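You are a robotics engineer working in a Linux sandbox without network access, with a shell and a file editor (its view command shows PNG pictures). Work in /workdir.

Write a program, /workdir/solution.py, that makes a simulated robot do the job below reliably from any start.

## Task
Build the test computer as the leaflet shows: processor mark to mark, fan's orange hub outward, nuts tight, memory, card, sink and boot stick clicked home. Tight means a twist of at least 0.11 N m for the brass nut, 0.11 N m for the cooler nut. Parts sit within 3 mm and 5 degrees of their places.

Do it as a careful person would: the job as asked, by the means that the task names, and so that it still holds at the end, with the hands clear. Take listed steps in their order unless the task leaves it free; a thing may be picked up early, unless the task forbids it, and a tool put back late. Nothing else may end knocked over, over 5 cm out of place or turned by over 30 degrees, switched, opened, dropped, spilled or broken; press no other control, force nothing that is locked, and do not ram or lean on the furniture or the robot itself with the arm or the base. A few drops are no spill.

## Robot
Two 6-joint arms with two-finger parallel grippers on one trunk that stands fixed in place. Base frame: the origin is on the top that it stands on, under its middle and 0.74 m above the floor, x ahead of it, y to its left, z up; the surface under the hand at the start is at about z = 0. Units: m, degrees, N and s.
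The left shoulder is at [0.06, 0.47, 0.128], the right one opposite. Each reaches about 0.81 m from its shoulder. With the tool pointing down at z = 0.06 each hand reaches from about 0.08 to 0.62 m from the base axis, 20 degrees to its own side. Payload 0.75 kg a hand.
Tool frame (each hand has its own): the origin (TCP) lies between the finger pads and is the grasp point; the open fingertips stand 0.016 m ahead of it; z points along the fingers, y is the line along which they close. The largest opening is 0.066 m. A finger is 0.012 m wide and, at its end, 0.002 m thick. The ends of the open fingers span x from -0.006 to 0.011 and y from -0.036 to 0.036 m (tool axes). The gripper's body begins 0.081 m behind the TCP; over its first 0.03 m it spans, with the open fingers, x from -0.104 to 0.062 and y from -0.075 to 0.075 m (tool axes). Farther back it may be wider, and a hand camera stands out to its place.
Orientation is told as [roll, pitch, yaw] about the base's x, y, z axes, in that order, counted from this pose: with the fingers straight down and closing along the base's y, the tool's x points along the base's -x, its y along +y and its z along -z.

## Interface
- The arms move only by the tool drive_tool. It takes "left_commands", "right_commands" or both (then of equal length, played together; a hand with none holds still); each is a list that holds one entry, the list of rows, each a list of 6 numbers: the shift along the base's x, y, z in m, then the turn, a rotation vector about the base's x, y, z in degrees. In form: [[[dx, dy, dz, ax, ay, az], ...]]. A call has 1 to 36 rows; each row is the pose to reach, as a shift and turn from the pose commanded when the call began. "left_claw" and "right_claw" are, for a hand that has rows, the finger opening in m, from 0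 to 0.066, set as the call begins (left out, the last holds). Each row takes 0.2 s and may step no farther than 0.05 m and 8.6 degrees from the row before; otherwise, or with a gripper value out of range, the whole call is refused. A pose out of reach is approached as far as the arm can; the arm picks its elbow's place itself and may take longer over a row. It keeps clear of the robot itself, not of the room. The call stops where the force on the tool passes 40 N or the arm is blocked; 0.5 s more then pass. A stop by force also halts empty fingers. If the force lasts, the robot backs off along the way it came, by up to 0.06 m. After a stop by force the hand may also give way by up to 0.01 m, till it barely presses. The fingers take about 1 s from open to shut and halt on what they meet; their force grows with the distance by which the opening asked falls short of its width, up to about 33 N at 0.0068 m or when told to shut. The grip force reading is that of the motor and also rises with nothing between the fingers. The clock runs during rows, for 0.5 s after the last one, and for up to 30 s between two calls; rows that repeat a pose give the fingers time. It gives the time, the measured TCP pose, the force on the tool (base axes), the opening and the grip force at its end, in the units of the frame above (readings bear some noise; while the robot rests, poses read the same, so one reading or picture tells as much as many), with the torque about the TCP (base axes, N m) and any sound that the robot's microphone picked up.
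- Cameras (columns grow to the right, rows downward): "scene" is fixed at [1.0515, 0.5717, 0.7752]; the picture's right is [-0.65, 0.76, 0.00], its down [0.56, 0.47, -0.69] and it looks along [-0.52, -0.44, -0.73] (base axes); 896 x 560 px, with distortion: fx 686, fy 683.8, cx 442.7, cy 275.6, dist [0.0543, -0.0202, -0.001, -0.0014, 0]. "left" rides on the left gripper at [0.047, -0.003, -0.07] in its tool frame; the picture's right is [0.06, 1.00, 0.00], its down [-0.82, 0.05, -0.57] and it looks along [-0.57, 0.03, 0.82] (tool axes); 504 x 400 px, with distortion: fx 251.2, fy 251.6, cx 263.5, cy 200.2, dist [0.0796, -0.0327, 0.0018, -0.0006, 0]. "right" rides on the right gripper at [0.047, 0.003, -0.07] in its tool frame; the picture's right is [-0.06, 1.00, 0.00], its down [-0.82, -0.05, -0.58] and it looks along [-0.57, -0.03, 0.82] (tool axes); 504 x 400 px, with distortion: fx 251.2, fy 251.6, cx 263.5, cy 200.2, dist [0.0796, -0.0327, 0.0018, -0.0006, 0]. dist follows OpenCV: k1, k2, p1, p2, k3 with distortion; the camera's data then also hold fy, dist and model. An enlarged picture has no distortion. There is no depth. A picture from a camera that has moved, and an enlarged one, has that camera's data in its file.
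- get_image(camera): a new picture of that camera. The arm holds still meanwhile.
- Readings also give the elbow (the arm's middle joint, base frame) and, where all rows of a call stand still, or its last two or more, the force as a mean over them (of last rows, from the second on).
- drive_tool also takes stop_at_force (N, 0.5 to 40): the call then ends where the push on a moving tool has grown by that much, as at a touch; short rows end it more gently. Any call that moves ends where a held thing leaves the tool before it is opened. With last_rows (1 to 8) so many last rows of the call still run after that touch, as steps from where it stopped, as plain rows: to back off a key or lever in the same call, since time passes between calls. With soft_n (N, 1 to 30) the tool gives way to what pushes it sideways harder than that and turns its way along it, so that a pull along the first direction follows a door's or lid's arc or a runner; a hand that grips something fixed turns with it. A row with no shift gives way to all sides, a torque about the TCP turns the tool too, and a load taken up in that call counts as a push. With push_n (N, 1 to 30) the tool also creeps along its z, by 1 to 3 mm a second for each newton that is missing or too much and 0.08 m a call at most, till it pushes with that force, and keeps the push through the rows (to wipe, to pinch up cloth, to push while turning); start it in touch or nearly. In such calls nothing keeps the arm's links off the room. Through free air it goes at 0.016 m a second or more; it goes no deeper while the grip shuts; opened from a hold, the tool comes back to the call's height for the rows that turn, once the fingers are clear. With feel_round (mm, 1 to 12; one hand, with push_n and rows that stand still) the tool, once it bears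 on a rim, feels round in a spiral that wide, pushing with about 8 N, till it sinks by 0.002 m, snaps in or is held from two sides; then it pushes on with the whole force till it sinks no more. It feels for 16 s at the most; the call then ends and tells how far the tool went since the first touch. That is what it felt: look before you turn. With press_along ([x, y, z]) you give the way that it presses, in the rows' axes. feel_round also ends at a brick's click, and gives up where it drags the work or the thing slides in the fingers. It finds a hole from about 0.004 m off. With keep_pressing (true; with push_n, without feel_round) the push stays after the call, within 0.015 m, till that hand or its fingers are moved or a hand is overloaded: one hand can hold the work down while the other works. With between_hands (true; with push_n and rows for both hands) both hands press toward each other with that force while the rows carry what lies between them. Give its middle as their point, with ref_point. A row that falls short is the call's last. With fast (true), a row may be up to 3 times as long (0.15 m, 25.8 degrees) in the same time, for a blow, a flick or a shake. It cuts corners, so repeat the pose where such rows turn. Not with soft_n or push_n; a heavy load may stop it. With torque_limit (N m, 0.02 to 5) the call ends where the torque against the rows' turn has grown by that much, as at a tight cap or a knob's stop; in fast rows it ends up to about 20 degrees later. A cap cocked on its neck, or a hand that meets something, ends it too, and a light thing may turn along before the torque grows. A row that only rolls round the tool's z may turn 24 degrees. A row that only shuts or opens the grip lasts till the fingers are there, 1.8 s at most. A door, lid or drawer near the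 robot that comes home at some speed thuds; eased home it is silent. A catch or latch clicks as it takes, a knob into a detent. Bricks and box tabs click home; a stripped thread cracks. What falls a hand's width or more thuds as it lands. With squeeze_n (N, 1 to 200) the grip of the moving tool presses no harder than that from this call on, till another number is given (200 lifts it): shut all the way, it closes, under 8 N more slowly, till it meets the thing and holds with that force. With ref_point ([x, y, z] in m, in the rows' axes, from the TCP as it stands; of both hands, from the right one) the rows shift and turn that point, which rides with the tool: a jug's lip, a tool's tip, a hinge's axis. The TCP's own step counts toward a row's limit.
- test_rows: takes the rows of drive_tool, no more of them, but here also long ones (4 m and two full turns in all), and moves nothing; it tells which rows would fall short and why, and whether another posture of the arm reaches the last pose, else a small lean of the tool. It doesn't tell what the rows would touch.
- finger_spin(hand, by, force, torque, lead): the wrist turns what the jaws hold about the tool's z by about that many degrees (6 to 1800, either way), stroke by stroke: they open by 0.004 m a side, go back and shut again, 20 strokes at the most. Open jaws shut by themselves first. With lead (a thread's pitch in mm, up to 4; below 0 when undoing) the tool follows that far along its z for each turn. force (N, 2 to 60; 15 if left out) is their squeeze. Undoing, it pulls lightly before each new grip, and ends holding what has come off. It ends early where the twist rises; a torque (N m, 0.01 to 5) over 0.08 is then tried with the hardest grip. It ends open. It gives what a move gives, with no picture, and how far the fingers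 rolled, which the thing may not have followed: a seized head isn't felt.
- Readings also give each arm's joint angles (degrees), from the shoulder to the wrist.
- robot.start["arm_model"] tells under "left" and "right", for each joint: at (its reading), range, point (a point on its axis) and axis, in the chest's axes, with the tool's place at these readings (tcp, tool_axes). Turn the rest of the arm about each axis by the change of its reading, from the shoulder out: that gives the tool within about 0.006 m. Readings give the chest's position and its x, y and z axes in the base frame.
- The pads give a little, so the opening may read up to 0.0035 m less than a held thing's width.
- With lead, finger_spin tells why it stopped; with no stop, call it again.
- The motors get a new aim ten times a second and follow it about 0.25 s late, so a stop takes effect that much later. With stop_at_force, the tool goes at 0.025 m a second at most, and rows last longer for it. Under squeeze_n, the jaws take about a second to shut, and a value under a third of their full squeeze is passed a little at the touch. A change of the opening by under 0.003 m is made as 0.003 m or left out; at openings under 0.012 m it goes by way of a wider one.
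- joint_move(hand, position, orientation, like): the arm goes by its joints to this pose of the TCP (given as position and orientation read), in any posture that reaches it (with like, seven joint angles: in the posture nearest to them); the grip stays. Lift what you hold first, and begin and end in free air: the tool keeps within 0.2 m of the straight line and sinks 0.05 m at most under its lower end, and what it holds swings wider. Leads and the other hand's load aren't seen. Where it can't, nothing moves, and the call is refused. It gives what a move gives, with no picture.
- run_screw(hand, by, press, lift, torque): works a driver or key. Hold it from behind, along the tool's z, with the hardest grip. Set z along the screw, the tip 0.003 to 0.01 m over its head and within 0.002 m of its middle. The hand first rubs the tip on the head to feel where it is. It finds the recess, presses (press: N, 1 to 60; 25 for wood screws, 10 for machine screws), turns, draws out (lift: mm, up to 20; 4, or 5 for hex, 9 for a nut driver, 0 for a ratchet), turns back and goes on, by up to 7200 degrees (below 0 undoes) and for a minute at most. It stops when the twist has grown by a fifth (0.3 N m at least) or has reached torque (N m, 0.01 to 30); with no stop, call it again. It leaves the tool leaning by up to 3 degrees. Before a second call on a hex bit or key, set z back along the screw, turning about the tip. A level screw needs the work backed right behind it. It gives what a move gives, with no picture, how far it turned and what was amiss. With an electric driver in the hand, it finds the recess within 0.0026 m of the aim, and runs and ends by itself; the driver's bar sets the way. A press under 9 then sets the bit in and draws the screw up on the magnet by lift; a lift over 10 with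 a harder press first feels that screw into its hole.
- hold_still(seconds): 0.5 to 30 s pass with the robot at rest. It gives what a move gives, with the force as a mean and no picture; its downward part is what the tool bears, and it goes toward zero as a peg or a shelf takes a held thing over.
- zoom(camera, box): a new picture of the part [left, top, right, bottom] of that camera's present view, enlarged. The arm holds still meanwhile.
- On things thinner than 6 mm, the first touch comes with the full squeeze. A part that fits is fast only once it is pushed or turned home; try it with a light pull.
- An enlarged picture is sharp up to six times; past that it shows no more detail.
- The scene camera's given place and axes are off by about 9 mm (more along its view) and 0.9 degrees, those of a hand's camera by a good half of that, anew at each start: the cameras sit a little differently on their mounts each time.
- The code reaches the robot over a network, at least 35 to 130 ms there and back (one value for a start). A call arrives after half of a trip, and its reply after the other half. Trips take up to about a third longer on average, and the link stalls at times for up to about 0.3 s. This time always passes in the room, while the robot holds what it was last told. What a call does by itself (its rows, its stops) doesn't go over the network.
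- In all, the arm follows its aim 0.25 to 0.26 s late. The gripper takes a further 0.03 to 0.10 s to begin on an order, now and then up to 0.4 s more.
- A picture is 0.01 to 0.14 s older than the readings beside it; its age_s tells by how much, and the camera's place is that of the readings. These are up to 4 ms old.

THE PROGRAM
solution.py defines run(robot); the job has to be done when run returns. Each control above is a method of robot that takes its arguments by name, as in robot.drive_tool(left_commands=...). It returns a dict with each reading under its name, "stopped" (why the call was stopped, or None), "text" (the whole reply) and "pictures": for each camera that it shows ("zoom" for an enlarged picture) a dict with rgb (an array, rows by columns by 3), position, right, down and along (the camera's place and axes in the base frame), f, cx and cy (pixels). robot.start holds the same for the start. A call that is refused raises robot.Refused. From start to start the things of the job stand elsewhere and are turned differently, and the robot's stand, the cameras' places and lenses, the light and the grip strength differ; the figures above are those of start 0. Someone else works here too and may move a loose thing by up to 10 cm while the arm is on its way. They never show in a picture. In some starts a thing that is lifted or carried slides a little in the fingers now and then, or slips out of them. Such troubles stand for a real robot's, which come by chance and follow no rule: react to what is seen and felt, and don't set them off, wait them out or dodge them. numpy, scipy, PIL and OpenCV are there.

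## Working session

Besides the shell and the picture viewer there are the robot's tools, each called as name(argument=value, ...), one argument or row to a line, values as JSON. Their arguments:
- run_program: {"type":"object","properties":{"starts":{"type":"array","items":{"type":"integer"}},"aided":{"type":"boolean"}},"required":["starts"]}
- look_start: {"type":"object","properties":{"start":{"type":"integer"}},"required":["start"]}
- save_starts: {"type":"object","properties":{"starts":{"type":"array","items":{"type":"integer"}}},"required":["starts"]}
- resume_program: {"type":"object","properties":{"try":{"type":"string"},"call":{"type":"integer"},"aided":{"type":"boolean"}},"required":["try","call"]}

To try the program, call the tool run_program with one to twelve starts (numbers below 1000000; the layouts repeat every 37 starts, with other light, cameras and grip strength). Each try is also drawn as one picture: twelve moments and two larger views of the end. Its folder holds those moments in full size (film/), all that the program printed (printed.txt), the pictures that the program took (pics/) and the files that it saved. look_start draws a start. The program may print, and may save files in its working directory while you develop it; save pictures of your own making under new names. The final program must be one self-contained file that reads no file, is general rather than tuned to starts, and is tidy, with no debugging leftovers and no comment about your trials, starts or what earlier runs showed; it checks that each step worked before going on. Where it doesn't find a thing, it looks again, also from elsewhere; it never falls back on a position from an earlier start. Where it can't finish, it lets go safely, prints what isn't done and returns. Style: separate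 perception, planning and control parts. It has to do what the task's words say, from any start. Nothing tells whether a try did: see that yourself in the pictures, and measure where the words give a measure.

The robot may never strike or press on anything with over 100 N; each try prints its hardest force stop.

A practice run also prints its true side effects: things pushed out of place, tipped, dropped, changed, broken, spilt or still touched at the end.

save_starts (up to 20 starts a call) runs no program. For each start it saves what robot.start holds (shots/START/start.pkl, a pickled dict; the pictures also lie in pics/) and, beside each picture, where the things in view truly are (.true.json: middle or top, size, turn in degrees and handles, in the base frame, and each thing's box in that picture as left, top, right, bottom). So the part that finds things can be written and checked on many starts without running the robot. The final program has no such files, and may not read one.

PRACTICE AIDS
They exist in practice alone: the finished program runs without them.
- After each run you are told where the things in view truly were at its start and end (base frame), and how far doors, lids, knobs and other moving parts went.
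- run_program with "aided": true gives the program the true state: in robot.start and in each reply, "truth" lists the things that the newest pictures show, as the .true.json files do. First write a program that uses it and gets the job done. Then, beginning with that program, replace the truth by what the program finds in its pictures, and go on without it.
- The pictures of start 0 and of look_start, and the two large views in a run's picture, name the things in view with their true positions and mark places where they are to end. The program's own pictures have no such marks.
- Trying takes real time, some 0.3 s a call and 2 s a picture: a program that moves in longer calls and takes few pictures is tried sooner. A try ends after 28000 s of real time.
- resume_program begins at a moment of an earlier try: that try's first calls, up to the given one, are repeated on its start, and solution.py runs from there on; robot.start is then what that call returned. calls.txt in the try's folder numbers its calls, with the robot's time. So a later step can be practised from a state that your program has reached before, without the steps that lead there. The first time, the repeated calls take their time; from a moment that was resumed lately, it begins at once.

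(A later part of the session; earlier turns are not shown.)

```bash
cd /workdir; cat /tmp/e1.py
```

```text
from ed import *
V='src/c_vision.py'
sub(V,'''def likeness(tones''','''def fit_in_all(sights, shape, place, prior):
    """Fit a shape in several views in turn, twice over. Tells its pose, the doubt left and a last fit from each view."""
    def fit_in(sight, doubt, effort):
        centre = carry(place, (shape.low + shape.high) / 2)
        return fit(sight.view, tracer(sight.view, [(shape, place)], sight.bodies), centre, doubt + spread(0.7, 0.3), effort)

    for doubt, effort in ((prior, 2), (prior / 4, 1)):
        for sight in sights:
            found = fit_in(sight, doubt, effort)
            if found.count >= 25 and found.support > 0.35:
                place = found.change @ place
                doubt = np.linalg.inv(np.linalg.inv(doubt) + np.linalg.solve(np.eye(6) + found.information @ spread(1, 1.5),
                                                                             found.information))
    return place, doubt, [fit_in(sight, spread(0.3, 0.3), 1) for sight in sights]


def likeness(tones''')
sub(V,'self.view, self._favours = view, {}','self.view, self.bodies, self._favours = view, bodies, {}')
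cut(V,'def likely_places(','    found.sort(key','''def resting(relief, shape, axes, spots, tilts):
    """How a shape comes to rest over each of some spots: for each tilt, its axes, its positions and whether they are uneven."""
    middle = (shape.low + shape.high) / 2
    points = np.concatenate([shape.patches[0], shape.skin[::len(shape.skin) // 60 + 1]]) - middle
    turned = [rot(tilt) @ axes for tilt in tilts]
    levels, uneven = [], []
    for each in turned:
        offsets = points @ each.T
        grounds = relief.under(spots[:, None] + 0.85 * offsets[:, :2])
        levels.append((grounds - offsets[:, 2]).max(axis=1))
        uneven.append(np.ptp(grounds, axis=1) > 2 * MM)
    lowest = np.argmin(np.array(levels) + 0.004 * np.linalg.norm(tilts, axis=1)[:, None], axis=0)
    for index in np.unique(np.r_[0, lowest]):
        chosen = (lowest == index) | (index == 0)
        yield turned[index], np.c_[spots, levels[index]][chosen] - turned[index] @ middle, uneven[index][chosen]


def likely_places(clues, relief, shape, attitudes, tilts, spots, count):
    """The poses that the clues bear out best, among those of a shape resting at some spots in some attitudes."""
    middle, size = (shape.low + shape.high) / 2, np.linalg.norm(shape.high - shape.low)
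    spots = spots[clues.stirred(shape, np.c_[spots, relief.under(spots) + 0.25 * size], 0.5 * size)]
    found = []
    for attitude in attitudes if len(spots) else ():
        for axes, positions, uneven in resting(relief, shape, attitude, spots, tilts):
            scores = clues.score(shape, axes, positions) - 0.4 * uneven - 9 * (positions[:, 2] > 0.15)
            found += [(scores[index], pose(axes, positions[index])) for index in np.argsort(-scores)[:20 * count]
                      if scores[index] > 0.4]
''')
sub(V,'if score < 0.4 or len(kept) == count:','if len(kept) == count:')
sub(V,'''for _, other in kept):
            kept.append((score, place))''','''for other in kept):
            kept.append(place)''')
sub(V,'for score, place in found:','for _, place in found:')

P='src/b_parts.py'
sub(P,'''    def free(self, index, shape):''','''    @staticmethod
    def listed(entries):
        """Grasps from a list of (tool, width, cost), without repeats."""
        found = {fingerprint(entry[0]): entry for entry in reversed(entries)}
        return Grasps(*map(np.array, zip(*found.values()))) if found else None

    def free(self, index, shape):''')
sub(P,'''    """Heights are in millimetres above the seat: of its mouth, of the part before it is fastened, and of letting go."""
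    shape: Shape
    pinches: list
''','''    """Heights are in millimetres above the seat: of its mouth, of the part before it is fastened, and of letting go.
    Pinches serve while it is upright, holds when it has fallen."""
    shape: Shape
    pinches: list
    holds: list
''')
sub(P,'''    weight: float = 0.1
''','''    weight: float = 0.1
    play: float = 0.0
''')
sub(P,'''        """The ways in which it may stand or lie on a level top, as far as their outlines differ."""''','''        """The ways in which it stands or lies steadily on a level top, as far as their outlines differ."""''')
sub(P,'''            found.setdefault(min(map(fingerprint, looks)), turned[:3, :3])
''','''            extent = np.abs(pose(rot(tip * DEG))[:3, :3]) @ (self.shape.high - self.shape.low)
            if extent[:2].min() > 0.24 * extent[2]:
                found.setdefault(min(map(fingerprint, looks)), turned[:3, :3])
''')
cut(P,'''        found = {}
        for pinch in self.pinches:''','def fingerprint','''        found = []
        for pinch in self.pinches:
            inward = -Z if abs(pinch.axis[2]) < 0.5 else X
            for tool, cost in pinch.tools(inward):
                found += [(turn @ tool, pinch.width * MM, cost) for turn in self.alike]
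        return Grasps.listed(found)

    def lying_grasps(self, place):
        """Grasps from above on a part that lies any way: deep enough to reach its faces, yet clear of what it lies on."""
        found = []
        for hold, turn in product(self.holds, self.alike):
            down = -(place @ turn)[2, :3]
            if abs(hold.axis @ down) > 0.8:
                continue
            floor = (self.shape.skin @ down).max()
            for tool, cost in hold.tools(unit(down - hold.axis * (hold.axis @ down))):
                lowest = (carry(tool, TIP) @ down).max() + abs(hold.axis @ down) * hold.width * MM / 2
                for lift in max(lowest - floor + 0.8 * MM, 0) + np.array([0, 2.5 * MM]):
                    if lift * (tool[:3, 2] @ down) < 4.9 * MM and lift * abs(tool[:3, 0] @ down) < 3 * MM:
                        found.append((turn @ shift(-lift * down) @ tool, hold.width * MM, cost + 4 + lift / MM))
        return Grasps.listed(found)


''')
sub(P,'''    sweep: float = 180

''','''    sweep: float = 60

    def tools(self, inward):
        """Tool poses with their costs, leaning about the line between the pads by up to the sweep from a direction."""
        angles = [angle for angle in np.arange(-180, 180, 7.5) if abs(angle) <= self.sweep]
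        for (*spot, cost), angle, side in product(self.spots, angles, (1, -1)):
            along, across = rot(self.axis * angle * DEG) @ inward, side * self.axis
            axes = np.c_[np.cross(across, along), across, along]
            yield pose(axes, np.array(spot) * MM - axes @ PAD), cost

''')
cut(P,'def nut_kind','DRIVE = Kind','''def nut_kind(colour):
    return Kind(nut(colour), [Pinch(Y, 15.7, grid([0], [0], (8, 9.5)))],
                [Pinch(Y, 15.7, grid([0], [0], [7.9])), Pinch(Z, 12.9, grid([0], [0], [6.45]))],
                mouth=7.2, snug=4.2, alike=turns(24), stands=True, screws=True)


BOARD = Kind(board(), [Pinch(Y, 44.5, grid([3.4], [0], (4.8, 5.6, 6.4), (3.4, 0)), 45),
                       Pinch(X, 44.5, grid([20], [16.6], (4.8, 5.6, 6.4), (20, 0)), 45)], [], mouth=9, weight=3)
BRASS_NUT, COOLER_NUT = nut_kind(BRASS), nut_kind(BLACK)
COIN = Kind(coin(), [Pinch(X, 3.2, grid([0], [0], (15, 17, 19)), 0)], [Pinch(Y, 20, grid([0], [0], [10]))],
            mouth=8.4, alike=turns(24, X, (0, 0, 10)), play=4.5)
SINK = Kind(sink(), [Pinch(X, 24, grid([0], (0, -9, 9), (9, 12))), Pinch(Y, 36, grid([0], [0], (9, 12)))],
            [Pinch(axis, width, grid([0], [0], [8.5])) for axis, width in ((X, 24), (Y, 36), (Z, 17))],
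            mouth=3.5, snug=1.1, alike=turns(2), clicks=True, stands=True)
PROCESSOR = Kind(processor(), [Pinch(axis, 35, grid([0], [0], (5.6, 6.3, 7, 7.6)), 40) for axis in (X, Y)],
                 [Pinch(axis, 35, grid([0], [0], [2.3])) for axis in (X, Y)], mouth=2, twins=turns(4), stands=True)
CONTACT_FRAME = Kind(
    contact_frame(),
    [Pinch(Y, 56, grid((0, -18, 18), [0], (5, 5.8, 6.6))), Pinch(X, 56, grid([0], (0, -18, 18), (5, 5.8, 6.6))),
     Pinch(Y, 5.45, grid([0], (25.3, -25.3), (5, 5.8, 6.6))), Pinch(X, 5.45, grid((25.3, -25.3), [0], (5, 5.8, 6.6)))],
    [Pinch(Y, 5.45, grid((0, -15, 15), (25.3, -25.3), [3.25])), Pinch(X, 5.45, grid((25.3, -25.3), (0, -15, 15), [3.25])),
     Pinch(Z, 6.5, grid((25.3, -25.3), (25.3, 0, -25.3), [3.25]) + grid([0], (25.3, -25.3), [3.25]))],
    mouth=4.7, stands=True)
COOLER = Kind(cooler(), [Pinch(Y, 40, grid((0, -22, 22), [0], (92, 99)), 100)],
              [Pinch(Y, 40, grid((-28, 28), [0], (80, 95))), Pinch(X, 18.2, grid([0], (-50, 50), [9.5])),
               Pinch(X, 35.6, grid([0], (-12, 12), [4]))], mouth=10, weight=3, stands=True)
FAN = Kind(fan(), [Pinch(Y, 25, grid([0], [0], [77]) + grid((-30, 30), [0], [74]), 100)],
           [Pinch(Y, 25, grid((-35, 0, 35), [0], (75, 5)) + grid((-35, 35), [0], [40]))],
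           mouth=45, let_go=10, twins=turns(2), weight=1, aside=(0, -6, 0), stands=True)
MEMORY = Kind(memory(), [Pinch(Y, 6.6, grid((0, -15, 15, -30, 30, -50, 52), [0], (29, 34)), 100)],
              [Pinch(Y, 6.6, grid((0, -25, 25, -52, 52), [0], (30, 17))), Pinch(Z, 40, grid((0, -20, 20, -40, 40), [0], [20]))],
              mouth=4.5, snug=0.7, twins=turns(2), clicks=True, weight=0.3)
CARD = Kind(card(), [Pinch(X, 30.8, grid([14.6], (0, -20, 20, -45, 45), [92], (14.6, 0)), 100)],
            [Pinch(X, 30.8, grid([14.6], (0, -35, 35, -70, 80), (95, 22), (14.6, 0)) + grid([14.6], (-70, 80), [58], (14.6, 0)))],
            mouth=8.2, snug=1.6, clicks=True, focus=(7, 55, 55), crown=(4, 0), weight=3)
BOOT_STICK = Kind(boot_stick(), [Pinch(X, 9.1, grid([0], (0, -5, 5), (36, 41, 31, 26, 21)), 90),
                                 Pinch(Y, 18, grid([0], [0], (36, 41, 22)), 90)],
                  [Pinch(axis, width, grid([0], [0], (28, 38, 18))) for axis, width in ((X, 9.1), (Y, 18))],
                  mouth=7.6, snug=4, clicks=True)
''')
sub(P,'''[88]), 100)], mouth=31, weight=0.6)''','''[88]), 100)],
             [Pinch(Y, 9.7, grid((-28, 0, 28), [0], (92, 8)) + grid((-28, 28), [0], [50]))], mouth=31, weight=0.6)''')

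E='src/e_estimate.py'
sub(E,'self.known, self.moved = True, False','self.known, self.moved, self.haunts = True, False, [local]')

F='src/f_eyes.py'
sub(F,'''BENCH_LOW, BENCH_HIGH =''','''TUMBLED = spread((4, 4, 4), (9, 9, 10))
TILTS = np.array([0 * X] + [rot(Z * turn * DEG) @ X * tilt * DEG for tilt in (8, 18, 30, 45) for turn in range(0, 360, 45)])
BENCH_LOW, BENCH_HIGH =''')
cut(F,'    def spot(self','    def pick_out','''    def guesses(self, clues, part, near, reach, fallen):
        """Poses that a view suggests for a part within reach of a point. Fallen parts may lie any way."""
        kind, spacing = part.kind, np.clip(part.kind.size / 3.5, 3.5 * MM, 12 * MM)
        spots = np.array(list(product(*map(np.arange, BENCH_LOW, BENCH_HIGH, [spacing] * 2))))
        spots = spots[np.linalg.norm(spots - near[:2], axis=1) < reach]
        attitudes = [axes for axes in kind.attitudes if fallen or not kind.stands or axes[2, 2] > 0.99]
        relief = Relief(self.world.bodies([part]), BENCH_LOW, BENCH_HIGH)
        found = likely_places(clues, relief, part.shape, attitudes, TILTS if fallen else TILTS[:1], spots, 10 if fallen else 6)
        doubt = spread(np.array([0.7, 0.7, 0]) * spacing / MM + Z * (2.5 if fallen else 1), (8, 8, 10) if fallen else (1, 1, 10))
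        return found + [place for place in part.haunts if np.linalg.norm(place[:2, 3] - near[:2]) < reach + kind.size], doubt

    def spot(self, camera, view, parts, near, reach, fallen=False, ruled_out=()):
        """Look in a view for parts whose places aren't known, but not at points that have been ruled out."""
        clues = parts and Clues(view, self.occluders(view, []))
        for part in parts:
            last = part.pose
            guesses, doubt = self.guesses(clues, part, near, reach, fallen)
            guesses = [place for place in guesses if all(
                np.linalg.norm(carry(place, part.kind.middle) - point) > 0.012 for point in ruled_out)]
            if self.pick_out(camera, clues, part, guesses, doubt):
                part.known, part.moved = True, part.moved or np.abs(part.pose - last)[:3, 3].max() > 3 * MM
                clues.explain(part.body)
            else:
                part.local = last

    def sight_of(self, camera, part):
        """A picture of where a part seems to lie, with the camera's place put right by the things round it."""
        view = self.close_up(camera, part.shape, [part.pose], 0.045)
        self.measure(view, self.world.table, self.fixtures([part]))
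        self.measure(view, self.world.frame, slack=JOSTLED)
        return Clues(view, self.occluders(view, [part]))

    def locate(self, part, sights):
        """Settle from several pictures how a part lies. Tells whether they bear it out."""
        def merit(place, _, fits):
            weights = np.sqrt([found.count for found in fits]) + 1e-6
            colours = [sight.score(part.shape, place[:3, :3], place[None, :3, 3])[0] for sight in sights]
            return (np.average([found.support for found in fits], weights=weights), np.average(colours, weights=weights),
                    sum(found.count >= 25 and found.support > 0.42 for found in fits))

        guesses = [part.pose]
        for sight in sights[:2]:
            guesses += self.guesses(sight, part, part.middle, 0.015 + 0.3 * part.kind.size, True)[0]
        guesses = [place for index, place in enumerate(guesses) if not any(np.allclose(place, other) for other in guesses[:index])]
        results = [fit_in_all(sights, part.shape, place, TUMBLED) for place in guesses]
        merits = [merit(*result) for result in results]
        best = np.argmax([support + 0.12 * colours for support, colours, _ in merits])
        (place, doubt, _), (support, colours, witnesses) = results[best], merits[best]
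        note("locate", part.name, len(guesses), best, support, colours, witnesses, dd(at(), place))
        self.estimate.attach(part, self.world.table, place, restated(doubt + spread(0.7, 0.5), place[:3, :3].T, part.kind.middle))
        return support > 0.46 and colours > 0.2 and witnesses >= 2

''')
```

```bash
cd /workdir; sed -i "s#'src/#'#" /tmp/e1.py; ./py /tmp/e1.py; cp /tmp/e1.py bak/e1_applied.py; cat dev/ed.py; cat src/h_control.py
```

```text
def sub(f,a,b,n=1):
    f='/workdir/src/'+f if not f.startswith('/') else f
    s=open(f).read(); assert s.count(a)>=1,(f,a); assert n!=1 or s.count(a)==1,(f,a,s.count(a)); open(f,'w').write(s.replace(a,b))
def cut(f,a,b,new):
    """replace from the start of a up to (not including) b"""
    f='/workdir/src/'+f; s=open(f).read(); assert s.count(a)==1,(f,a,s.count(a)); i=s.index(a); j=len(s) if b is None else s.index(b,i+1); open(f,'w').write(s[:i]+new+s[j:])
# ======================================================================================
# Control: moving the soft, sticky joints to where they are wanted
# ======================================================================================

SAG = np.radians([0, -0.115, -0.115, -0.8, -0.7, 0])
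DEAD_BAND = np.radians([0.28, 0.33, 0.52, 0.15, 0.13, 0.3])
DEAD_BAND_PER_LOAD = np.radians([0, 0.035, 0, 0, 0, 0])
STIFFNESS = np.array([100, 310, 350, 70, 80, 14])
ROW_SCATTER = spread(1.0, 0.12)
JOINT_SCATTER = np.radians([0.04, 0.04, 0.06, 0.1, 0.1, 0.1])
JOINT_SETS = np.array(list(product((False, True), repeat=6)))[1:]
MOST_ROWS, LONGEST_ROW, WIDEST_TURN = 36, 0.049, 8.4 * DEG
EVEN = np.array([1, 1, 1, 0.03, 0.03, 0.03])


class Dropped(Trouble):
    """The fingers have lost what they held."""


class Hand:
    """Drives one arm. It aims each joint past its goal by the joint's sag and friction, which it learns as it goes."""

    def __init__(self, robot, world, arm):
        self.robot, self.world, self.arm, self.name = robot, world, arm, arm.name
        self.learnt = np.zeros((6, 2))
        self.unsure = np.tile(np.diag(np.radians([0.15, 0.1]) ** 2), (6, 1, 1))
        self.reply, self.heard = robot.start, ""
        self.load, self.held_width = 0.0, None
        self._lose_track()

    @property
    def tool(self):
        return self.arm.tool.pose

    @property
    def force(self):
        return self.world.stand.pose[:3, :3] @ self.reply[self.name + "_force"]

    @property
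    def twist(self):
        """The torque on the tool about the vertical."""
        return self.reply[self.name + "_torque"][2]

    @property
    def heard_click(self):
        return "snap" in self.heard or "click" in self.heard

    def lead(self, joints, heading):
        """How far the motors must aim past the joints to keep them there, or to move them on in the heading."""
        now = posture(joints)
        weight = now.gravity()
        band = DEAD_BAND + DEAD_BAND_PER_LOAD * np.abs(weight) + self.learnt[:, 1]
        return SAG * weight + self.load * now.jacobian(now.tool[:3, 3])[2] / STIFFNESS + self.learnt[:, 0] + heading * band

    def _learn(self, aim, heading, drift, scatter):
        self.unsure += np.diag([drift, 0.015 * DEG]) ** 2
        miss = aim - self.arm.joints - self.lead(self.arm.joints, heading)
        for joint in np.flatnonzero((heading != 0) & (np.abs(miss) < 1.2 * DEG)):
            row = np.array([1, heading[joint]])
            cross = self.unsure[joint] @ row
            gain = cross / (row @ cross + scatter[joint] ** 2)
            self.learnt[joint] += gain * miss[joint]
            self.unsure[joint] -= np.outer(gain, cross)

    def _row_scatter(self):
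        now = posture(self.arm.joints)
        back = np.linalg.pinv(now.jacobian(now.tool[:3, 3]))
        return np.sqrt(np.diag(back @ ROW_SCATTER @ back.T))

    def _pose_for(self, aim):
        return self.arm.nominal @ posture(aim).tool

    def _at_ease(self):
        """The commanded pose under which the arm stays where it is and presses on nothing."""
        return self._pose_for(self.arm.joints + self.lead(self.arm.joints, 0))

    def _lose_track(self):
        """After a call that moved the commanded pose by itself, guess it from the readings."""
        self.command, self.exact = self._at_ease(), False

    def _call(self, name, **arguments):
        self.reply = getattr(self.robot, name)(**arguments)
        self.heard += "".join(text for text in self.reply["text"].splitlines() if text.startswith("heard"))
        for arm in self.world.arms.values():
            arm.read(self.reply)
        done = not self.reply["stopped"] and "out of reach" not in self.reply["text"]
        if not done:
            self._lose_track()
        if self.held_width is not None and self.arm.opening < self.held_width - max(1.2 * MM, 0.2 * self.held_width):
            self.load, self.held_width = 0.0, None
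            raise Dropped(f"it slipped out of the {self.name} hand")
        return done

    def _jump(self, command):
        """Set the commanded pose outright, which is more exact than rows. Tells whether the robot took the order."""
        angles = Rotation.from_matrix(command[:3, :3] @ DOWN).as_euler("xyz", degrees=True)
        before = self.command, self.exact
        self.command, self.exact = command, True
        try:
            self._call("joint_move", hand=self.name, position=command[:3, 3].tolist(), orientation=angles.tolist(),
                       like=list(self.reply[self.name + "_joint angles"]))
        except self.robot.Refused as refusal:
            note("REFUSED", str(refusal))
            self.command, self.exact = before
            return False
        return True

    def play(self, commands, claw=None, **options):
        """Run through commanded poses, a row for each. Tells whether all of them were run."""
        rows = [self.command]
        for command in commands:
            start = rows[-1]
            move, turn = difference(start, command)
            count = int(max(np.linalg.norm(move) / LONGEST_ROW, np.linalg.norm(turn) / WIDEST_TURN)) + 1
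            rows += [between(start, command, (index + 1) / count) for index in range(count)]
        if claw is not None:
            options[self.name + "_claw"] = float(np.clip(claw, 0, WIDEST))
        for first in range(1, len(rows), MOST_ROWS):
            batch = rows[first:first + MOST_ROWS]
            steps = [np.r_[move, turn / DEG].tolist() for move, turn in (difference(self.command, row) for row in batch)]
            self.command = batch[-1]
            if not self._call("drive_tool", **{self.name + "_commands": [steps]}, **options):
                return False
        return True

    def follow(self, waypoints, claw=None, longest=44 * MM, shortest=8 * MM, free=True, before=0, after=0):
        """Go along a path in joint space that begins where the arm is, with some still rows before and after."""
        expected, commands = self.arm.joints, [self._at_ease()] * before
        for joints in paced([self.arm.joints] + list(waypoints), longest, shortest)[0]:
            heading = np.sign(joints - expected) * (np.abs(joints - expected) > 0.06 * DEG)
            expected = np.where(heading != 0, joints, expected)
            aim = expected + self.lead(expected, heading)
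            commands.append(self._pose_for(aim))
        done = self.play(commands + commands[-1:] * after, claw)
        if done and free and self.exact:
            self._learn(aim, heading, 0.1 * DEG, self._row_scatter())
        return done

    def slide(self, target, claw=None, **options):
        """Move the tool along a straight line."""
        return self.follow(line(self.arm, self.tool, target), claw, **options)

    def travel(self, target, claw=None):
        """Bring the tool to a pose by a free way."""
        for _ in range(3):
            router = Router(self.world, self.arm, max(self.arm.opening, claw or 0))
            waypoints, shortfall = router.way(self.arm.joints, self.arm.joints_for(target)[0])
            if shortfall > router.MARGIN:
                raise Trouble(f"no free way for the {self.name} arm")
            note("travel", self.name, len(waypoints), shortfall / MM) if shortfall > 0 else None
            done = self.follow(waypoints[1:], claw)
            if not self.exact:
                self._jump(self._at_ease())
            if done or np.linalg.norm(self.miss(target) * EVEN) < 8 * MM:
                return
        raise Trouble(f"the {self.name} arm is blocked")

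    def miss(self, target, focus=None):
        """The shift at focus and the turn that are left to the target."""
        focus = self.tool[:3, 3] if focus is None else focus
        change = target @ inverse(self.tool)
        return np.r_[carry(change, focus) - focus, rotvec(change)]

    def nudge(self, target, focus=None, weights=EVEN, push=None):
        """A short step toward the target with as few joints as will do, since each joint that moves adds scatter.
        With push, a force at focus, the motors lean on as far as it takes to exert it there."""
        focus = self.tool[:3, 3] if focus is None else focus
        effect = self.arm.linkage.effect(focus)
        weighted, wanted = effect * weights[:, None], self.miss(target, focus) * weights
        whole = self.arm.joints_for(target)[0] - self.arm.joints
        if 0.5 * DEG < np.abs(whole).max() < 25 * DEG and np.linalg.norm(wanted) > 4 * MM:
            wanted = weighted @ whole
        columns = weighted[None] * JOINT_SETS[:, None]
        steps = np.linalg.solve(columns.transpose(0, 2, 1) @ columns + 0.004 ** 2 * np.eye(6),
                                (wanted @ columns)[..., None])[..., 0]
        costs = ((steps @ weighted.T - wanted) ** 2).sum(axis=1) + JOINT_SETS @ ((weighted * JOINT_SCATTER) ** 2).sum(axis=0)
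        step = steps[(costs + 0.01 ** 2 * (steps ** 2).sum(axis=1)).argmin()]
        strain = np.zeros(6) if push is None else effect[:3].T @ push / STIFFNESS
        aim = self.arm.joints + step + strain + self.lead(self.arm.joints + step, np.sign(step))
        exact = self._jump(self._pose_for(aim))
        if not exact:
            self.play([self._pose_for(aim)])
        if self.exact and push is None:
            self._learn(aim, np.sign(step), 0.02 * DEG, JOINT_SCATTER if exact else self._row_scatter())

    def settle(self, target, tolerance, focus=None, weights=EVEN, tries=5):
        """Nudge until the readings show the tool near enough to the target; tells the miss that is left."""
        for attempt in range(tries + 1):
            left = np.linalg.norm(self.miss(target, focus) * weights)
            if left < tolerance * (1 + 0.15 * attempt) or attempt == tries:
                return left
            self.nudge(target, focus, weights)

    def haul(self, target, tries=24):
        """Drag what the fingers hold over the table in short steps, pulling harder whenever it sticks."""
        pull = 6.0
        for _ in range(tries):
            miss, before = self.miss(target)[:3] * [1, 1, 0], self.tool[:3, 3]
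            if np.linalg.norm(miss) < 4 * MM or pull > 30:
                return
            step = unit(miss) * min(np.linalg.norm(miss), 8 * MM)
            self.nudge(shift(step - miss) @ target, push=unit(miss) * pull)
            share = (self.tool[:3, 3] - before) @ step / (step @ step)
            pull += 2 * (share < 0.3) - 1.5 * (share > 1.2)
            note("haul", pull, self.miss(target)[:3] / MM, self.force)

    def shut(self):
        """Close the fingers and tell how far apart they stay."""
        self.play([self._at_ease()], 0)
        return self.arm.opening

    def open(self, opening):
        self.load, self.held_width = 0.0, None
        self.play([self._at_ease()], opening)
```

```bash
cd /workdir; cat src/i_skills.py
```

```text
# ======================================================================================
# Control: finding, taking, passing, setting in, pressing and screwing
# ======================================================================================

GRIPPED = spread((0.7, 0.4, 0.7), (1.2, 2.0, 1.2))
SLIPPED = spread((0.4, 0.1, 0.4), (0.3, 1.0, 0.3))
SLID = spread((4, 0.3, 4), (1, 7, 1))
LET_GO = spread(0.8, 1.2)
SEATED = spread((0.4, 0.4, 0.15), (0.15, 0.15, 0.4))
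THREAD_PITCH = 0.7 * MM
TIGHT_TWIST = 0.07
BENCH_HALVES = [box((-300, 215), ys, (0, 60), None).corners * MM for ys in ((150, 540), (-520, -150), (-180, 180))]
LOOKOUTS = np.array([(x, y, 0) for x in (-230, -90, 40, 150) for y in range(-480, 481, 160) if x > -200 or abs(y) > 300]) * MM


class Missing(Trouble):
    """A part isn't where it was thought to be."""


def weights_for(kind, height=1.0):
    """How much the shifts and turns of a part matter as it is set in."""
    half = (kind.shape.high - kind.shape.low) / 2
    tilts = np.maximum(0.5 * half[1::-1], 0.036 + 0.6 * kind.mouth * MM)
    return np.r_[1, 1, height, tilts, 0.008 if len(kind.alike) > 4 else min(half[:2].max(), 0.075)]


def tilt(part, seat):
    return np.linalg.norm(difference(seat.pose, part.pose)[1][:2])


class Skills:
    def __init__(self, robot, world, eyes):
        self.world, self.eyes, self.estimate = world, eyes, world.estimate
        self.hands = {arm: Hand(robot, world, arm) for arm in world.arms.values()}

    def rest(self, arm):
        if np.linalg.norm(arm.tool.pose[:3, 3] - rest_pose(arm)[:3, 3]) > 0.03:
            self.hands[arm].travel(rest_pose(arm))

    def use(self, arm):
        """An arm's hand, once the other arm has made room."""
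        self.rest(self.world.other(arm))
        return self.hands[arm]

    def withdraw(self):
        """Lift the hands a little off whatever they were at."""
        for hand in self.hands.values():
            if hand.tool[2, 3] < 0.17:
                try:
                    hand.slide(raised(0.025)(hand.tool))
                except Dropped as dropped:
                    print(dropped)

    def holds(self, part):
        arm = self.world.holder(part)
        return arm is not None and self.hands[arm].held_width is not None

    def look_at(self, point, distance, bearing=None, arms=None):
        """Bring a free hand's camera to bear on a point. Tells the hand's name, or None if none gets there."""
        free = [arm for arm in arms or self.hands if self.hands[arm].held_width is None]
        for arm in sorted(free, key=lambda arm: np.linalg.norm(arm.shoulder.pose[:3, 3] - point)):
            tool = lookout(self.world, arm, point, distance, bearing)
            if tool is not None:
                self.use(arm).travel(tool, WIDEST)
                return arm.name
        return None

    def views(self, near, reach):
        """Views of the bench within reach of a point: first the scene camera's, then the hands', the nearest first."""
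        def nearest(points):
            return sorted(points, key=lambda point: np.linalg.norm(np.reshape(point, (-1, 3)).mean(axis=0) - near))

        for arm in self.hands:
            self.rest(arm)
        local = reach < 0.3
        for corners in [near + reach * box((-1, 1), (-1, 1), (0, 0.3), None).corners] if local else nearest(BENCH_HALVES):
            yield "scene", self.eyes.view("scene", corners)
        around = [near + 0.06 * way for way in (0 * X, X, -X, Y, -Y)]
        for point in around if local else nearest(LOOKOUTS):
            camera = self.look_at(point, 0.27)
            if camera:
                yield camera, self.eyes.view(camera)

    def search(self, part, reaches, fallen=False):
        """Find a part ever farther round the place where it was last, and others of unknown place on the way."""
        near = part.middle * [1, 1, 0]
        for reach in reaches:
            for camera, view in self.views(near, reach):
                self.eyes.measure(view, self.world.table, self.eyes.fixtures(), effort=2)
                self.eyes.spot(camera, view, [part] if fallen else self.world.unknown, near, reach, fallen)
                if part.known:
                    return
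        raise Missing(f"the {part.name} isn't found")

    def orient(self, part):
        """Settle by its colours which way round a part lies whose outline doesn't tell."""
        if self.eyes.tell_apart("scene", part):
            return
        slant = 0.8 if part.shape.high[2] > 0.05 else 0.1
        for side, distance in ((1, 0.19), (-1, 0.19), (1, 0.25), (-1, 0.25)):
            camera = self.look_at(part.middle, distance, unit(side * slant * part.pose[:3, 1] - 0.6 * Z))
            if camera and self.eyes.tell_apart(camera, part):
                return
        print(f"It isn't clear which way round the {part.name} lies.")

    def in_hand(self, part, doubt):
        """A covariance given at the pads and in the tool's axes, as one of a held part's errors."""
        tool = inverse(part.local)
        return restated(doubt, tool[:3, :3], carry(tool, PAD))

    def tool_for(self, part, place):
        return place @ inverse(part.local)

    def grip(self, hand, part, stance):
        """Shut the fingers on a part. They centre it and square it."""
        opening = hand.shut()
        note("grip", part.name, opening / MM, stance.width / MM, hand.reply[hand.name + "_grip_force"])
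        if not max(stance.width - 4 * MM, MM) < opening < stance.width + 5 * MM:
            hand.open(opened(max(stance.width, opening), TAKING))
            hand.slide(backed(hand.tool, 0.03))
            raise Missing(f"the fingers missed the {part.name}")
        off = inverse(hand.tool) @ part.pose @ stance.grasp
        step = np.r_[carry(off, PAD) - PAD, rotvec(off)] * [1, 0, 1, 0, 1, 0]
        self.estimate.attach(part, hand.arm.tool, motion(step, PAD) @ inverse(stance.grasp), spread(0, 0))
        self.estimate.loosen(part, self.in_hand(part, GRIPPED))
        hand.load, hand.held_width, part.moved = part.kind.weight, opening, True

    def check_held(self, hand, part):
        """See how a part sits in the hand."""
        for camera, slack, effort in ((hand.name, SLIPPED, 2), (hand.name, SLID, 3), ("scene", SLID, 3), ("scene", 9 * SLID, 5)):
            if self.eyes.inspect(camera, part, None, self.in_hand(part, slack), effort=effort)[1]:
                return
        note("UNSEEN in hand", part.name)

    def has_slid(self, part, stance):
        """Whether a part sits in the hand so far from the planned grasp that the plan no longer holds."""
        move, turn = difference(stance.grasp @ shift(PAD), inverse(part.local) @ shift(PAD))
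        return np.linalg.norm(move) > 3.5 * MM or np.linalg.norm(turn) > 7 * DEG

    def straddle(self, hand, part, stance):
        """Bring the open fingers round a part from above."""
        top = carry(part.pose, part.shape.corners)[:, 2].max()
        rise = min(max(top - carry(stance.tool, PAD)[2], 0), 0.025) + 7 * MM
        hand.travel(raised(rise + 9 * MM)(stance.tool), opened(stance.width, TAKING))
        if not self.eyes.confirm(hand.name, part):
            raise Missing(f"the {part.name} isn't where it was")
        target = part.pose @ stance.grasp
        hand.settle(raised(rise)(target), 1.2 * MM, weights=EVEN * [1, 1, 0.4, 1, 1, 1])
        hand.nudge(raised(MM)(target))
        left = hand.settle(target, 0.6 * MM, carry(target, PAD), tries=3)
        note("at grasp", left / MM, hand.force)

    def take(self, part, stance):
        hand = self.use(stance.arm)
        self.straddle(hand, part, stance)
        self.grip(hand, part, stance)
        hand.slide(raised(0.03)(hand.tool))
        self.check_held(hand, part)
        note("taken", hand.force, hand.arm.opening / MM, dd(inverse(stance.grasp), part.local))

    def pass_over(self, part, giving, taking):
        """One hand holds a part out and the other takes it."""
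        giver, taker = self.use(giving.arm), self.hands[taking.arm]
        giver.travel(self.tool_for(part, giving.place))
        self.check_held(giver, part)
        taker.travel(backed(part.pose @ taking.grasp, 0.04), opened(taking.width, TAKING))
        for distance in (0.02, 0.0):
            self.eyes.inspect(taker.name, part, None, effort=2)
            target = backed(part.pose @ taking.grasp, distance)
            left = taker.settle(target, 0.8 * MM, carry(target, PAD), tries=4)
            note("meet", left / MM, taker.force, giver.force)
        self.grip(taker, part, taking)
        giver.open(opened(giving.width, LEAVING))
        giver.slide(backed(giver.tool, 0.05))
        self.check_held(taker, part)
        note("passed", dd(inverse(taking.grasp), part.local))

    def offset(self, part, seat):
        """How far a part's foot is from its seat."""
        return part.pose[:3, 3] - seat.pose[:3, 3]

    def sight(self, hand, part, seat, cameras=2, slack=SLIPPED):
        """Look from the hand and from the scene camera how a held part stands to its seat."""
        self.estimate.loosen(self.world.frame, JOSTLED)
        self.estimate.loosen(part, self.in_hand(part, slack))
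        seen = np.array([self.eyes.inspect(camera, part, seat.base, places=[seat.pose], effort=1 if slack is SLIPPED else 3)
                         for camera in (hand.name, "scene")[:cameras]])
        if not seen[:, 1].any():
            self.check_held(hand, part)
        note("sight", seen.ravel() * 1, dd(seat.pose, part.pose))
        return seen[:, 0].any()

    def lower(self, hand, part, seat, height, force, aside=np.zeros(3), sideways=0.0):
        """Go down to a height above the seat, or press with a force on what is met before. Tells the offset reached."""
        target = self.tool_for(part, shift(aside + Z * height) @ seat.pose)
        focus = carry(part.pose, np.array(part.kind.focus) * MM)
        hand.nudge(target, focus, weights_for(part.kind), unit(aside) * sideways - Z * force)
        note("lower", height / MM, force, aside[:2] / MM, sideways, dd(seat.pose, part.pose), hand.force)
        return self.offset(part, seat)

    def hover(self, hand, part, seat, height, aside=np.zeros(3), tolerance=0.5 * MM):
        place = shift(aside + Z * height) @ seat.pose
        focus = carry(place, np.array(part.kind.focus) * MM)
        return hand.settle(self.tool_for(part, place), tolerance, focus, weights_for(part.kind, 0.3), 3)

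    def let_go(self, hand, part, base, width):
        self.estimate.attach(part, base, inverse(base.pose) @ part.pose, LET_GO)
        hand.open(opened(width, LEAVING))
        hand.slide(raised(0.028)(hand.tool))

    def set_down(self, part, stance):
        """Stand a held part on the frame or on the board for a while."""
        hand, frame = self.use(stance.arm), self.world.frame
        base = self.world.board if self.world.board.parent is frame else frame
        seat = Seat(base, inverse(base.pose) @ stance.place)
        hand.travel(self.tool_for(part, raised(14 * MM)(seat.pose)))
        self.sight(hand, part, seat, 1)
        self.hover(hand, part, seat, 3 * MM, tolerance=MM)
        self.lower(hand, part, seat, -0.5 * MM, 1.5)
        self.let_go(hand, part, base, stance.width)
        self.estimate.attach(part, base, upright(part.local, seat.local), LET_GO)

    def put_aside(self, part):
        """Lay a held part on the bare table."""
        hand = self.hands[self.world.holder(part)]
        if self.holds(part):
            place = plan_aside(self.world, part)
            hand.travel(self.tool_for(part, raised(0.02)(place)))
            hand.nudge(self.tool_for(part, raised(3 * MM)(place)))
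            hand.nudge(self.tool_for(part, place), push=-Z)
        self.let_go(hand, part, self.world.table, hand.arm.opening + 0.01)

    def rub(self, hand, part, seat, reach):
        """Press a part lightly on its seat and push it this way and that. Tells whether it drops in or is held from all sides."""
        mouth, spots = part.kind.mouth * MM, []
        offset = self.offset(part, seat)
        for turn in (0, 180, 90, 270, 45, 225, 135, 315):
            way = rot(Z * turn * DEG) @ seat.pose[:3, 0]
            for sideways in (1.0, 2.5):
                offset = self.lower(hand, part, seat, offset[2] - 1.5 * MM, 3, reach * way, sideways)
                if np.linalg.norm(offset[:2]) > 4 * MM:
                    return False
                if offset[2] < mouth - 3.5 * MM:
                    return np.linalg.norm(offset[:2]) < 2.5 * MM
                if offset @ way > 0.7 * reach:
                    break
            spots.append(offset[:2])
            if len(spots) >= 4 and np.ptp(spots[-4:], axis=0).max() < 1.4 * MM:
                return offset[2] < 0.85 * mouth + 0.5 * MM
        return False

    def enter(self, hand, part, seat):
        """Feel a held part into the mouth of its seat, with a fresh look before each new try."""
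        mouth = part.kind.mouth * MM
        for attempt in range(6):
            if attempt:
                hand.nudge(self.tool_for(part, raised(mouth + 4 * MM)(seat.pose)))
                self.sight(hand, part, seat, slack=SLID if attempt % 2 == 0 else 4 * SLIPPED)
            left = self.hover(hand, part, seat, mouth + 2 * MM)
            note("enter", attempt, left / MM)
            offset = self.lower(hand, part, seat, max(mouth - 5 * MM, -MM), 2)
            if offset[2] < mouth - 3.5 * MM and np.linalg.norm(offset[:2]) < 2.5 * MM:
                return
            if self.rub(hand, part, seat, (1.2 + 0.4 * attempt) * MM):
                return
        raise Trouble(f"the {part.name} doesn't go into its place")

    def set_in(self, part, seat, stance):
        """Put a held part into its seat and let go of it. Tells whether it clicked."""
        hand, kind = self.use(stance.arm), part.kind
        mouth, aside = kind.mouth * MM, seat.pose[:3, :3] @ kind.aside * MM
        bottom = max(kind.let_go, kind.snug) * MM
        hand.travel(self.tool_for(part, shift(aside + Z * (mouth + 14 * MM)) @ seat.pose))
        if not self.sight(hand, part, seat):
            self.estimate.loosen(self.world.frame, 25 * JOSTLED)
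            if not self.sight(hand, part, seat, slack=4 * SLIPPED):
                raise Trouble(f"the place for the {part.name} isn't seen")
        self.hover(hand, part, seat, mouth + 4 * MM, aside / 3, MM)
        self.sight(hand, part, seat)
        hand.heard = ""
        self.enter(hand, part, seat)
        for force in (2, 3, 5):
            if self.offset(part, seat)[2] > bottom + 4 * MM:
                self.lower(hand, part, seat, bottom + 2 * MM, force)
        self.lower(hand, part, seat, bottom - 0.5 * MM, 0 if kind.let_go else 4)
        clicked = kind.clicks and self.push_home(hand, part.pose[:3, 3], 32)
        self.let_go(hand, part, seat.base, stance.width)
        return clicked

    def review(self, arm, part, seat, height):
        """Look how a part sits that has been let go, and tell whether it is in its seat, at a height above it."""
        expected = raised(height)(seat.local)
        self.estimate.attach(part, seat.base, expected, restated(spread(1.2, 1.8), np.eye(3), part.kind.middle))
        self.estimate.loosen(self.world.frame, JOSTLED)
        seen = [self.eyes.inspect(camera, part, seat.base, effort=2)[1] for camera in (arm.name, "scene")]
        if not any(seen) and not self.eyes.confirm(arm.name, part, ASTRAY):
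            raise Missing(f"the {part.name} isn't seen in its place")
        offset = self.offset(part, seat)
        sits = np.linalg.norm(offset[:2]) < 2.2 * MM and offset[2] < height + 1.5 * MM
        sits = sits and (tilt(part, seat) < 3.5 * DEG or len(part.kind.alike) > 4)
        note("REVIEW", part.name, seen, sits, height / MM, dd(seat.pose, part.pose))
        if sits:
            self.estimate.attach(part, seat.base, upright(part.local, expected), SEATED)
        return sits

    def push_home(self, hand, point, most):
        """Push straight down ever harder until a click is heard, or the hand sinks because something slides."""
        start = hand.tool
        for force in range(8, most + 1, 4):
            if hand.heard_click or start[2, 3] - hand.tool[2, 3] > 7 * MM:
                break
            hand.nudge(raised(hand.tool[2, 3] - start[2, 3] - MM)(start), point, push=-Z * force)
            note("push", force, dd(start, hand.tool), hand.force)
        return hand.heard_click

    def press(self, part, stance, most):
        """Press on a part with the tips of the shut fingers. Tells whether it clicked."""
        hand = self.use(stance.arm)
        hand.travel(raised(14 * MM)(stance.tool), 0)
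        self.eyes.confirm(hand.name, part)
        target = part.pose @ stance.grasp
        hand.settle(raised(2.5 * MM)(target), 0.6 * MM)
        hand.heard = ""
        hand.nudge(raised(-MM)(target), push=-3 * Z)
        clicked = self.push_home(hand, carry(hand.tool, PAD), most)
        hand.slide(raised(0.025)(hand.tool))
        return clicked

    def screw(self, nut, seat, stance, angle):
        """Run a nut down its stud stroke by stroke, and go on until the hardest grip slips on it."""
        hand, turned = self.use(stance.arm), inverse(seat.pose) @ stance.place
        first, feed = self.offset(nut, seat)[2], THREAD_PITCH * angle / (360 * DEG)
        last = max(3, int(np.ceil(200 * DEG / angle)))

        def place(height):
            self.estimate.attach(nut, seat.base, raised(max(height, 0))(seat.local @ turned), SEATED)

        place(first)
        self.straddle(hand, nut, replace(stance, place=nut.pose))
        twists, tight = [], False
        for height in np.arange(first - feed, -3.5 * THREAD_PITCH, -feed):
            place(height + feed)
            twists.append(self.stroke(hand, nut, stance, angle, height < THREAD_PITCH))
            free = np.median(twists[:max(int(0.7 * first / feed), 2)])
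            note("stroke", height / MM, twists[-1], hand.force, hand.arm.opening / MM)
            tight = height < -0.4 * THREAD_PITCH and np.mean(twists[-last:]) - free > TIGHT_TWIST
            place(height)
            if tight:
                break
            self.stroke_back(hand, nut, stance, angle)
            if len(twists) % (2 * last) == 0 and self.eyes.confirm(hand.name, nut, SEATED):
                note("NUT", height / MM, dd(seat.pose, nut.pose))
        hand.open(opened(stance.width, LEAVING))
        hand.slide(raised(0.028)(hand.tool))
        note("TWIST", tight, free, np.array(twists[-2 * last:]) - free)
        return tight

    def arc(self, nut, stance, angle):
        tools = [nut.pose @ pose(rot(-Z * turn)) @ stance.grasp for turn in np.linspace(0, angle, int(angle / (7 * DEG)) + 2)]
        return np.array(tools)

    def stroke(self, hand, nut, stance, angle, late):
        """Grip and turn clockwise; tells the twist on the tool at the end."""
        path = hand.arm.joints_for(raised(-0.7 * MM)(self.arc(nut, stance, angle)))[0]
        hand.follow(path, 0, shortest=44 * MM, free=False, before=1, after=2 if late else 0)
        if hand.arm.opening < stance.width - 4 * MM:
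            hand.open(opened(stance.width, LEAVING))
            hand.slide(raised(0.028)(hand.tool))
            raise Missing(f"the {nut.name} isn't on its stud")
        return hand.twist

    def stroke_back(self, hand, nut, stance, angle):
        path = hand.arm.joints_for(self.arc(nut, stance, angle)[::-1])[0]
        hand.follow(path, opened(stance.width, LEAVING), shortest=44 * MM, before=2)

    def drag_frame(self, stance, move):
        """Pull the frame over the table by one of its standoffs."""
        hand, frame = self.use(stance.arm), self.world.frame
        hand.travel(raised(0.025)(stance.tool), opened(stance.width, 2 * TAKING))
        self.eyes.measure(self.eyes.view(hand.name), frame, slack=JOSTLED)
        target = frame.pose @ stance.grasp
        hand.settle(target, MM)
        hand.shut()
        start = hand.tool[:3, 3]
        hand.haul(shift(move) @ hand.tool)
        frame.local, frame.moved = shift((hand.tool[:3, 3] - start) * [1, 1, 0]) @ frame.local, True
        hand.open(opened(stance.width, 2 * TAKING))
        hand.slide(raised(0.04)(hand.tool))
        self.estimate.loosen(frame, restated(spread((2, 2, 0.05), (0.02, 0.02, 2)), np.eye(3), carry(stance.grasp, PAD)))
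        for camera in ("scene", hand.name):
            self.eyes.measure(self.eyes.view(camera, carry(frame.pose, frame.shape.corners)), frame, effort=3)
        note("frame", dd(at(), frame.local))
```

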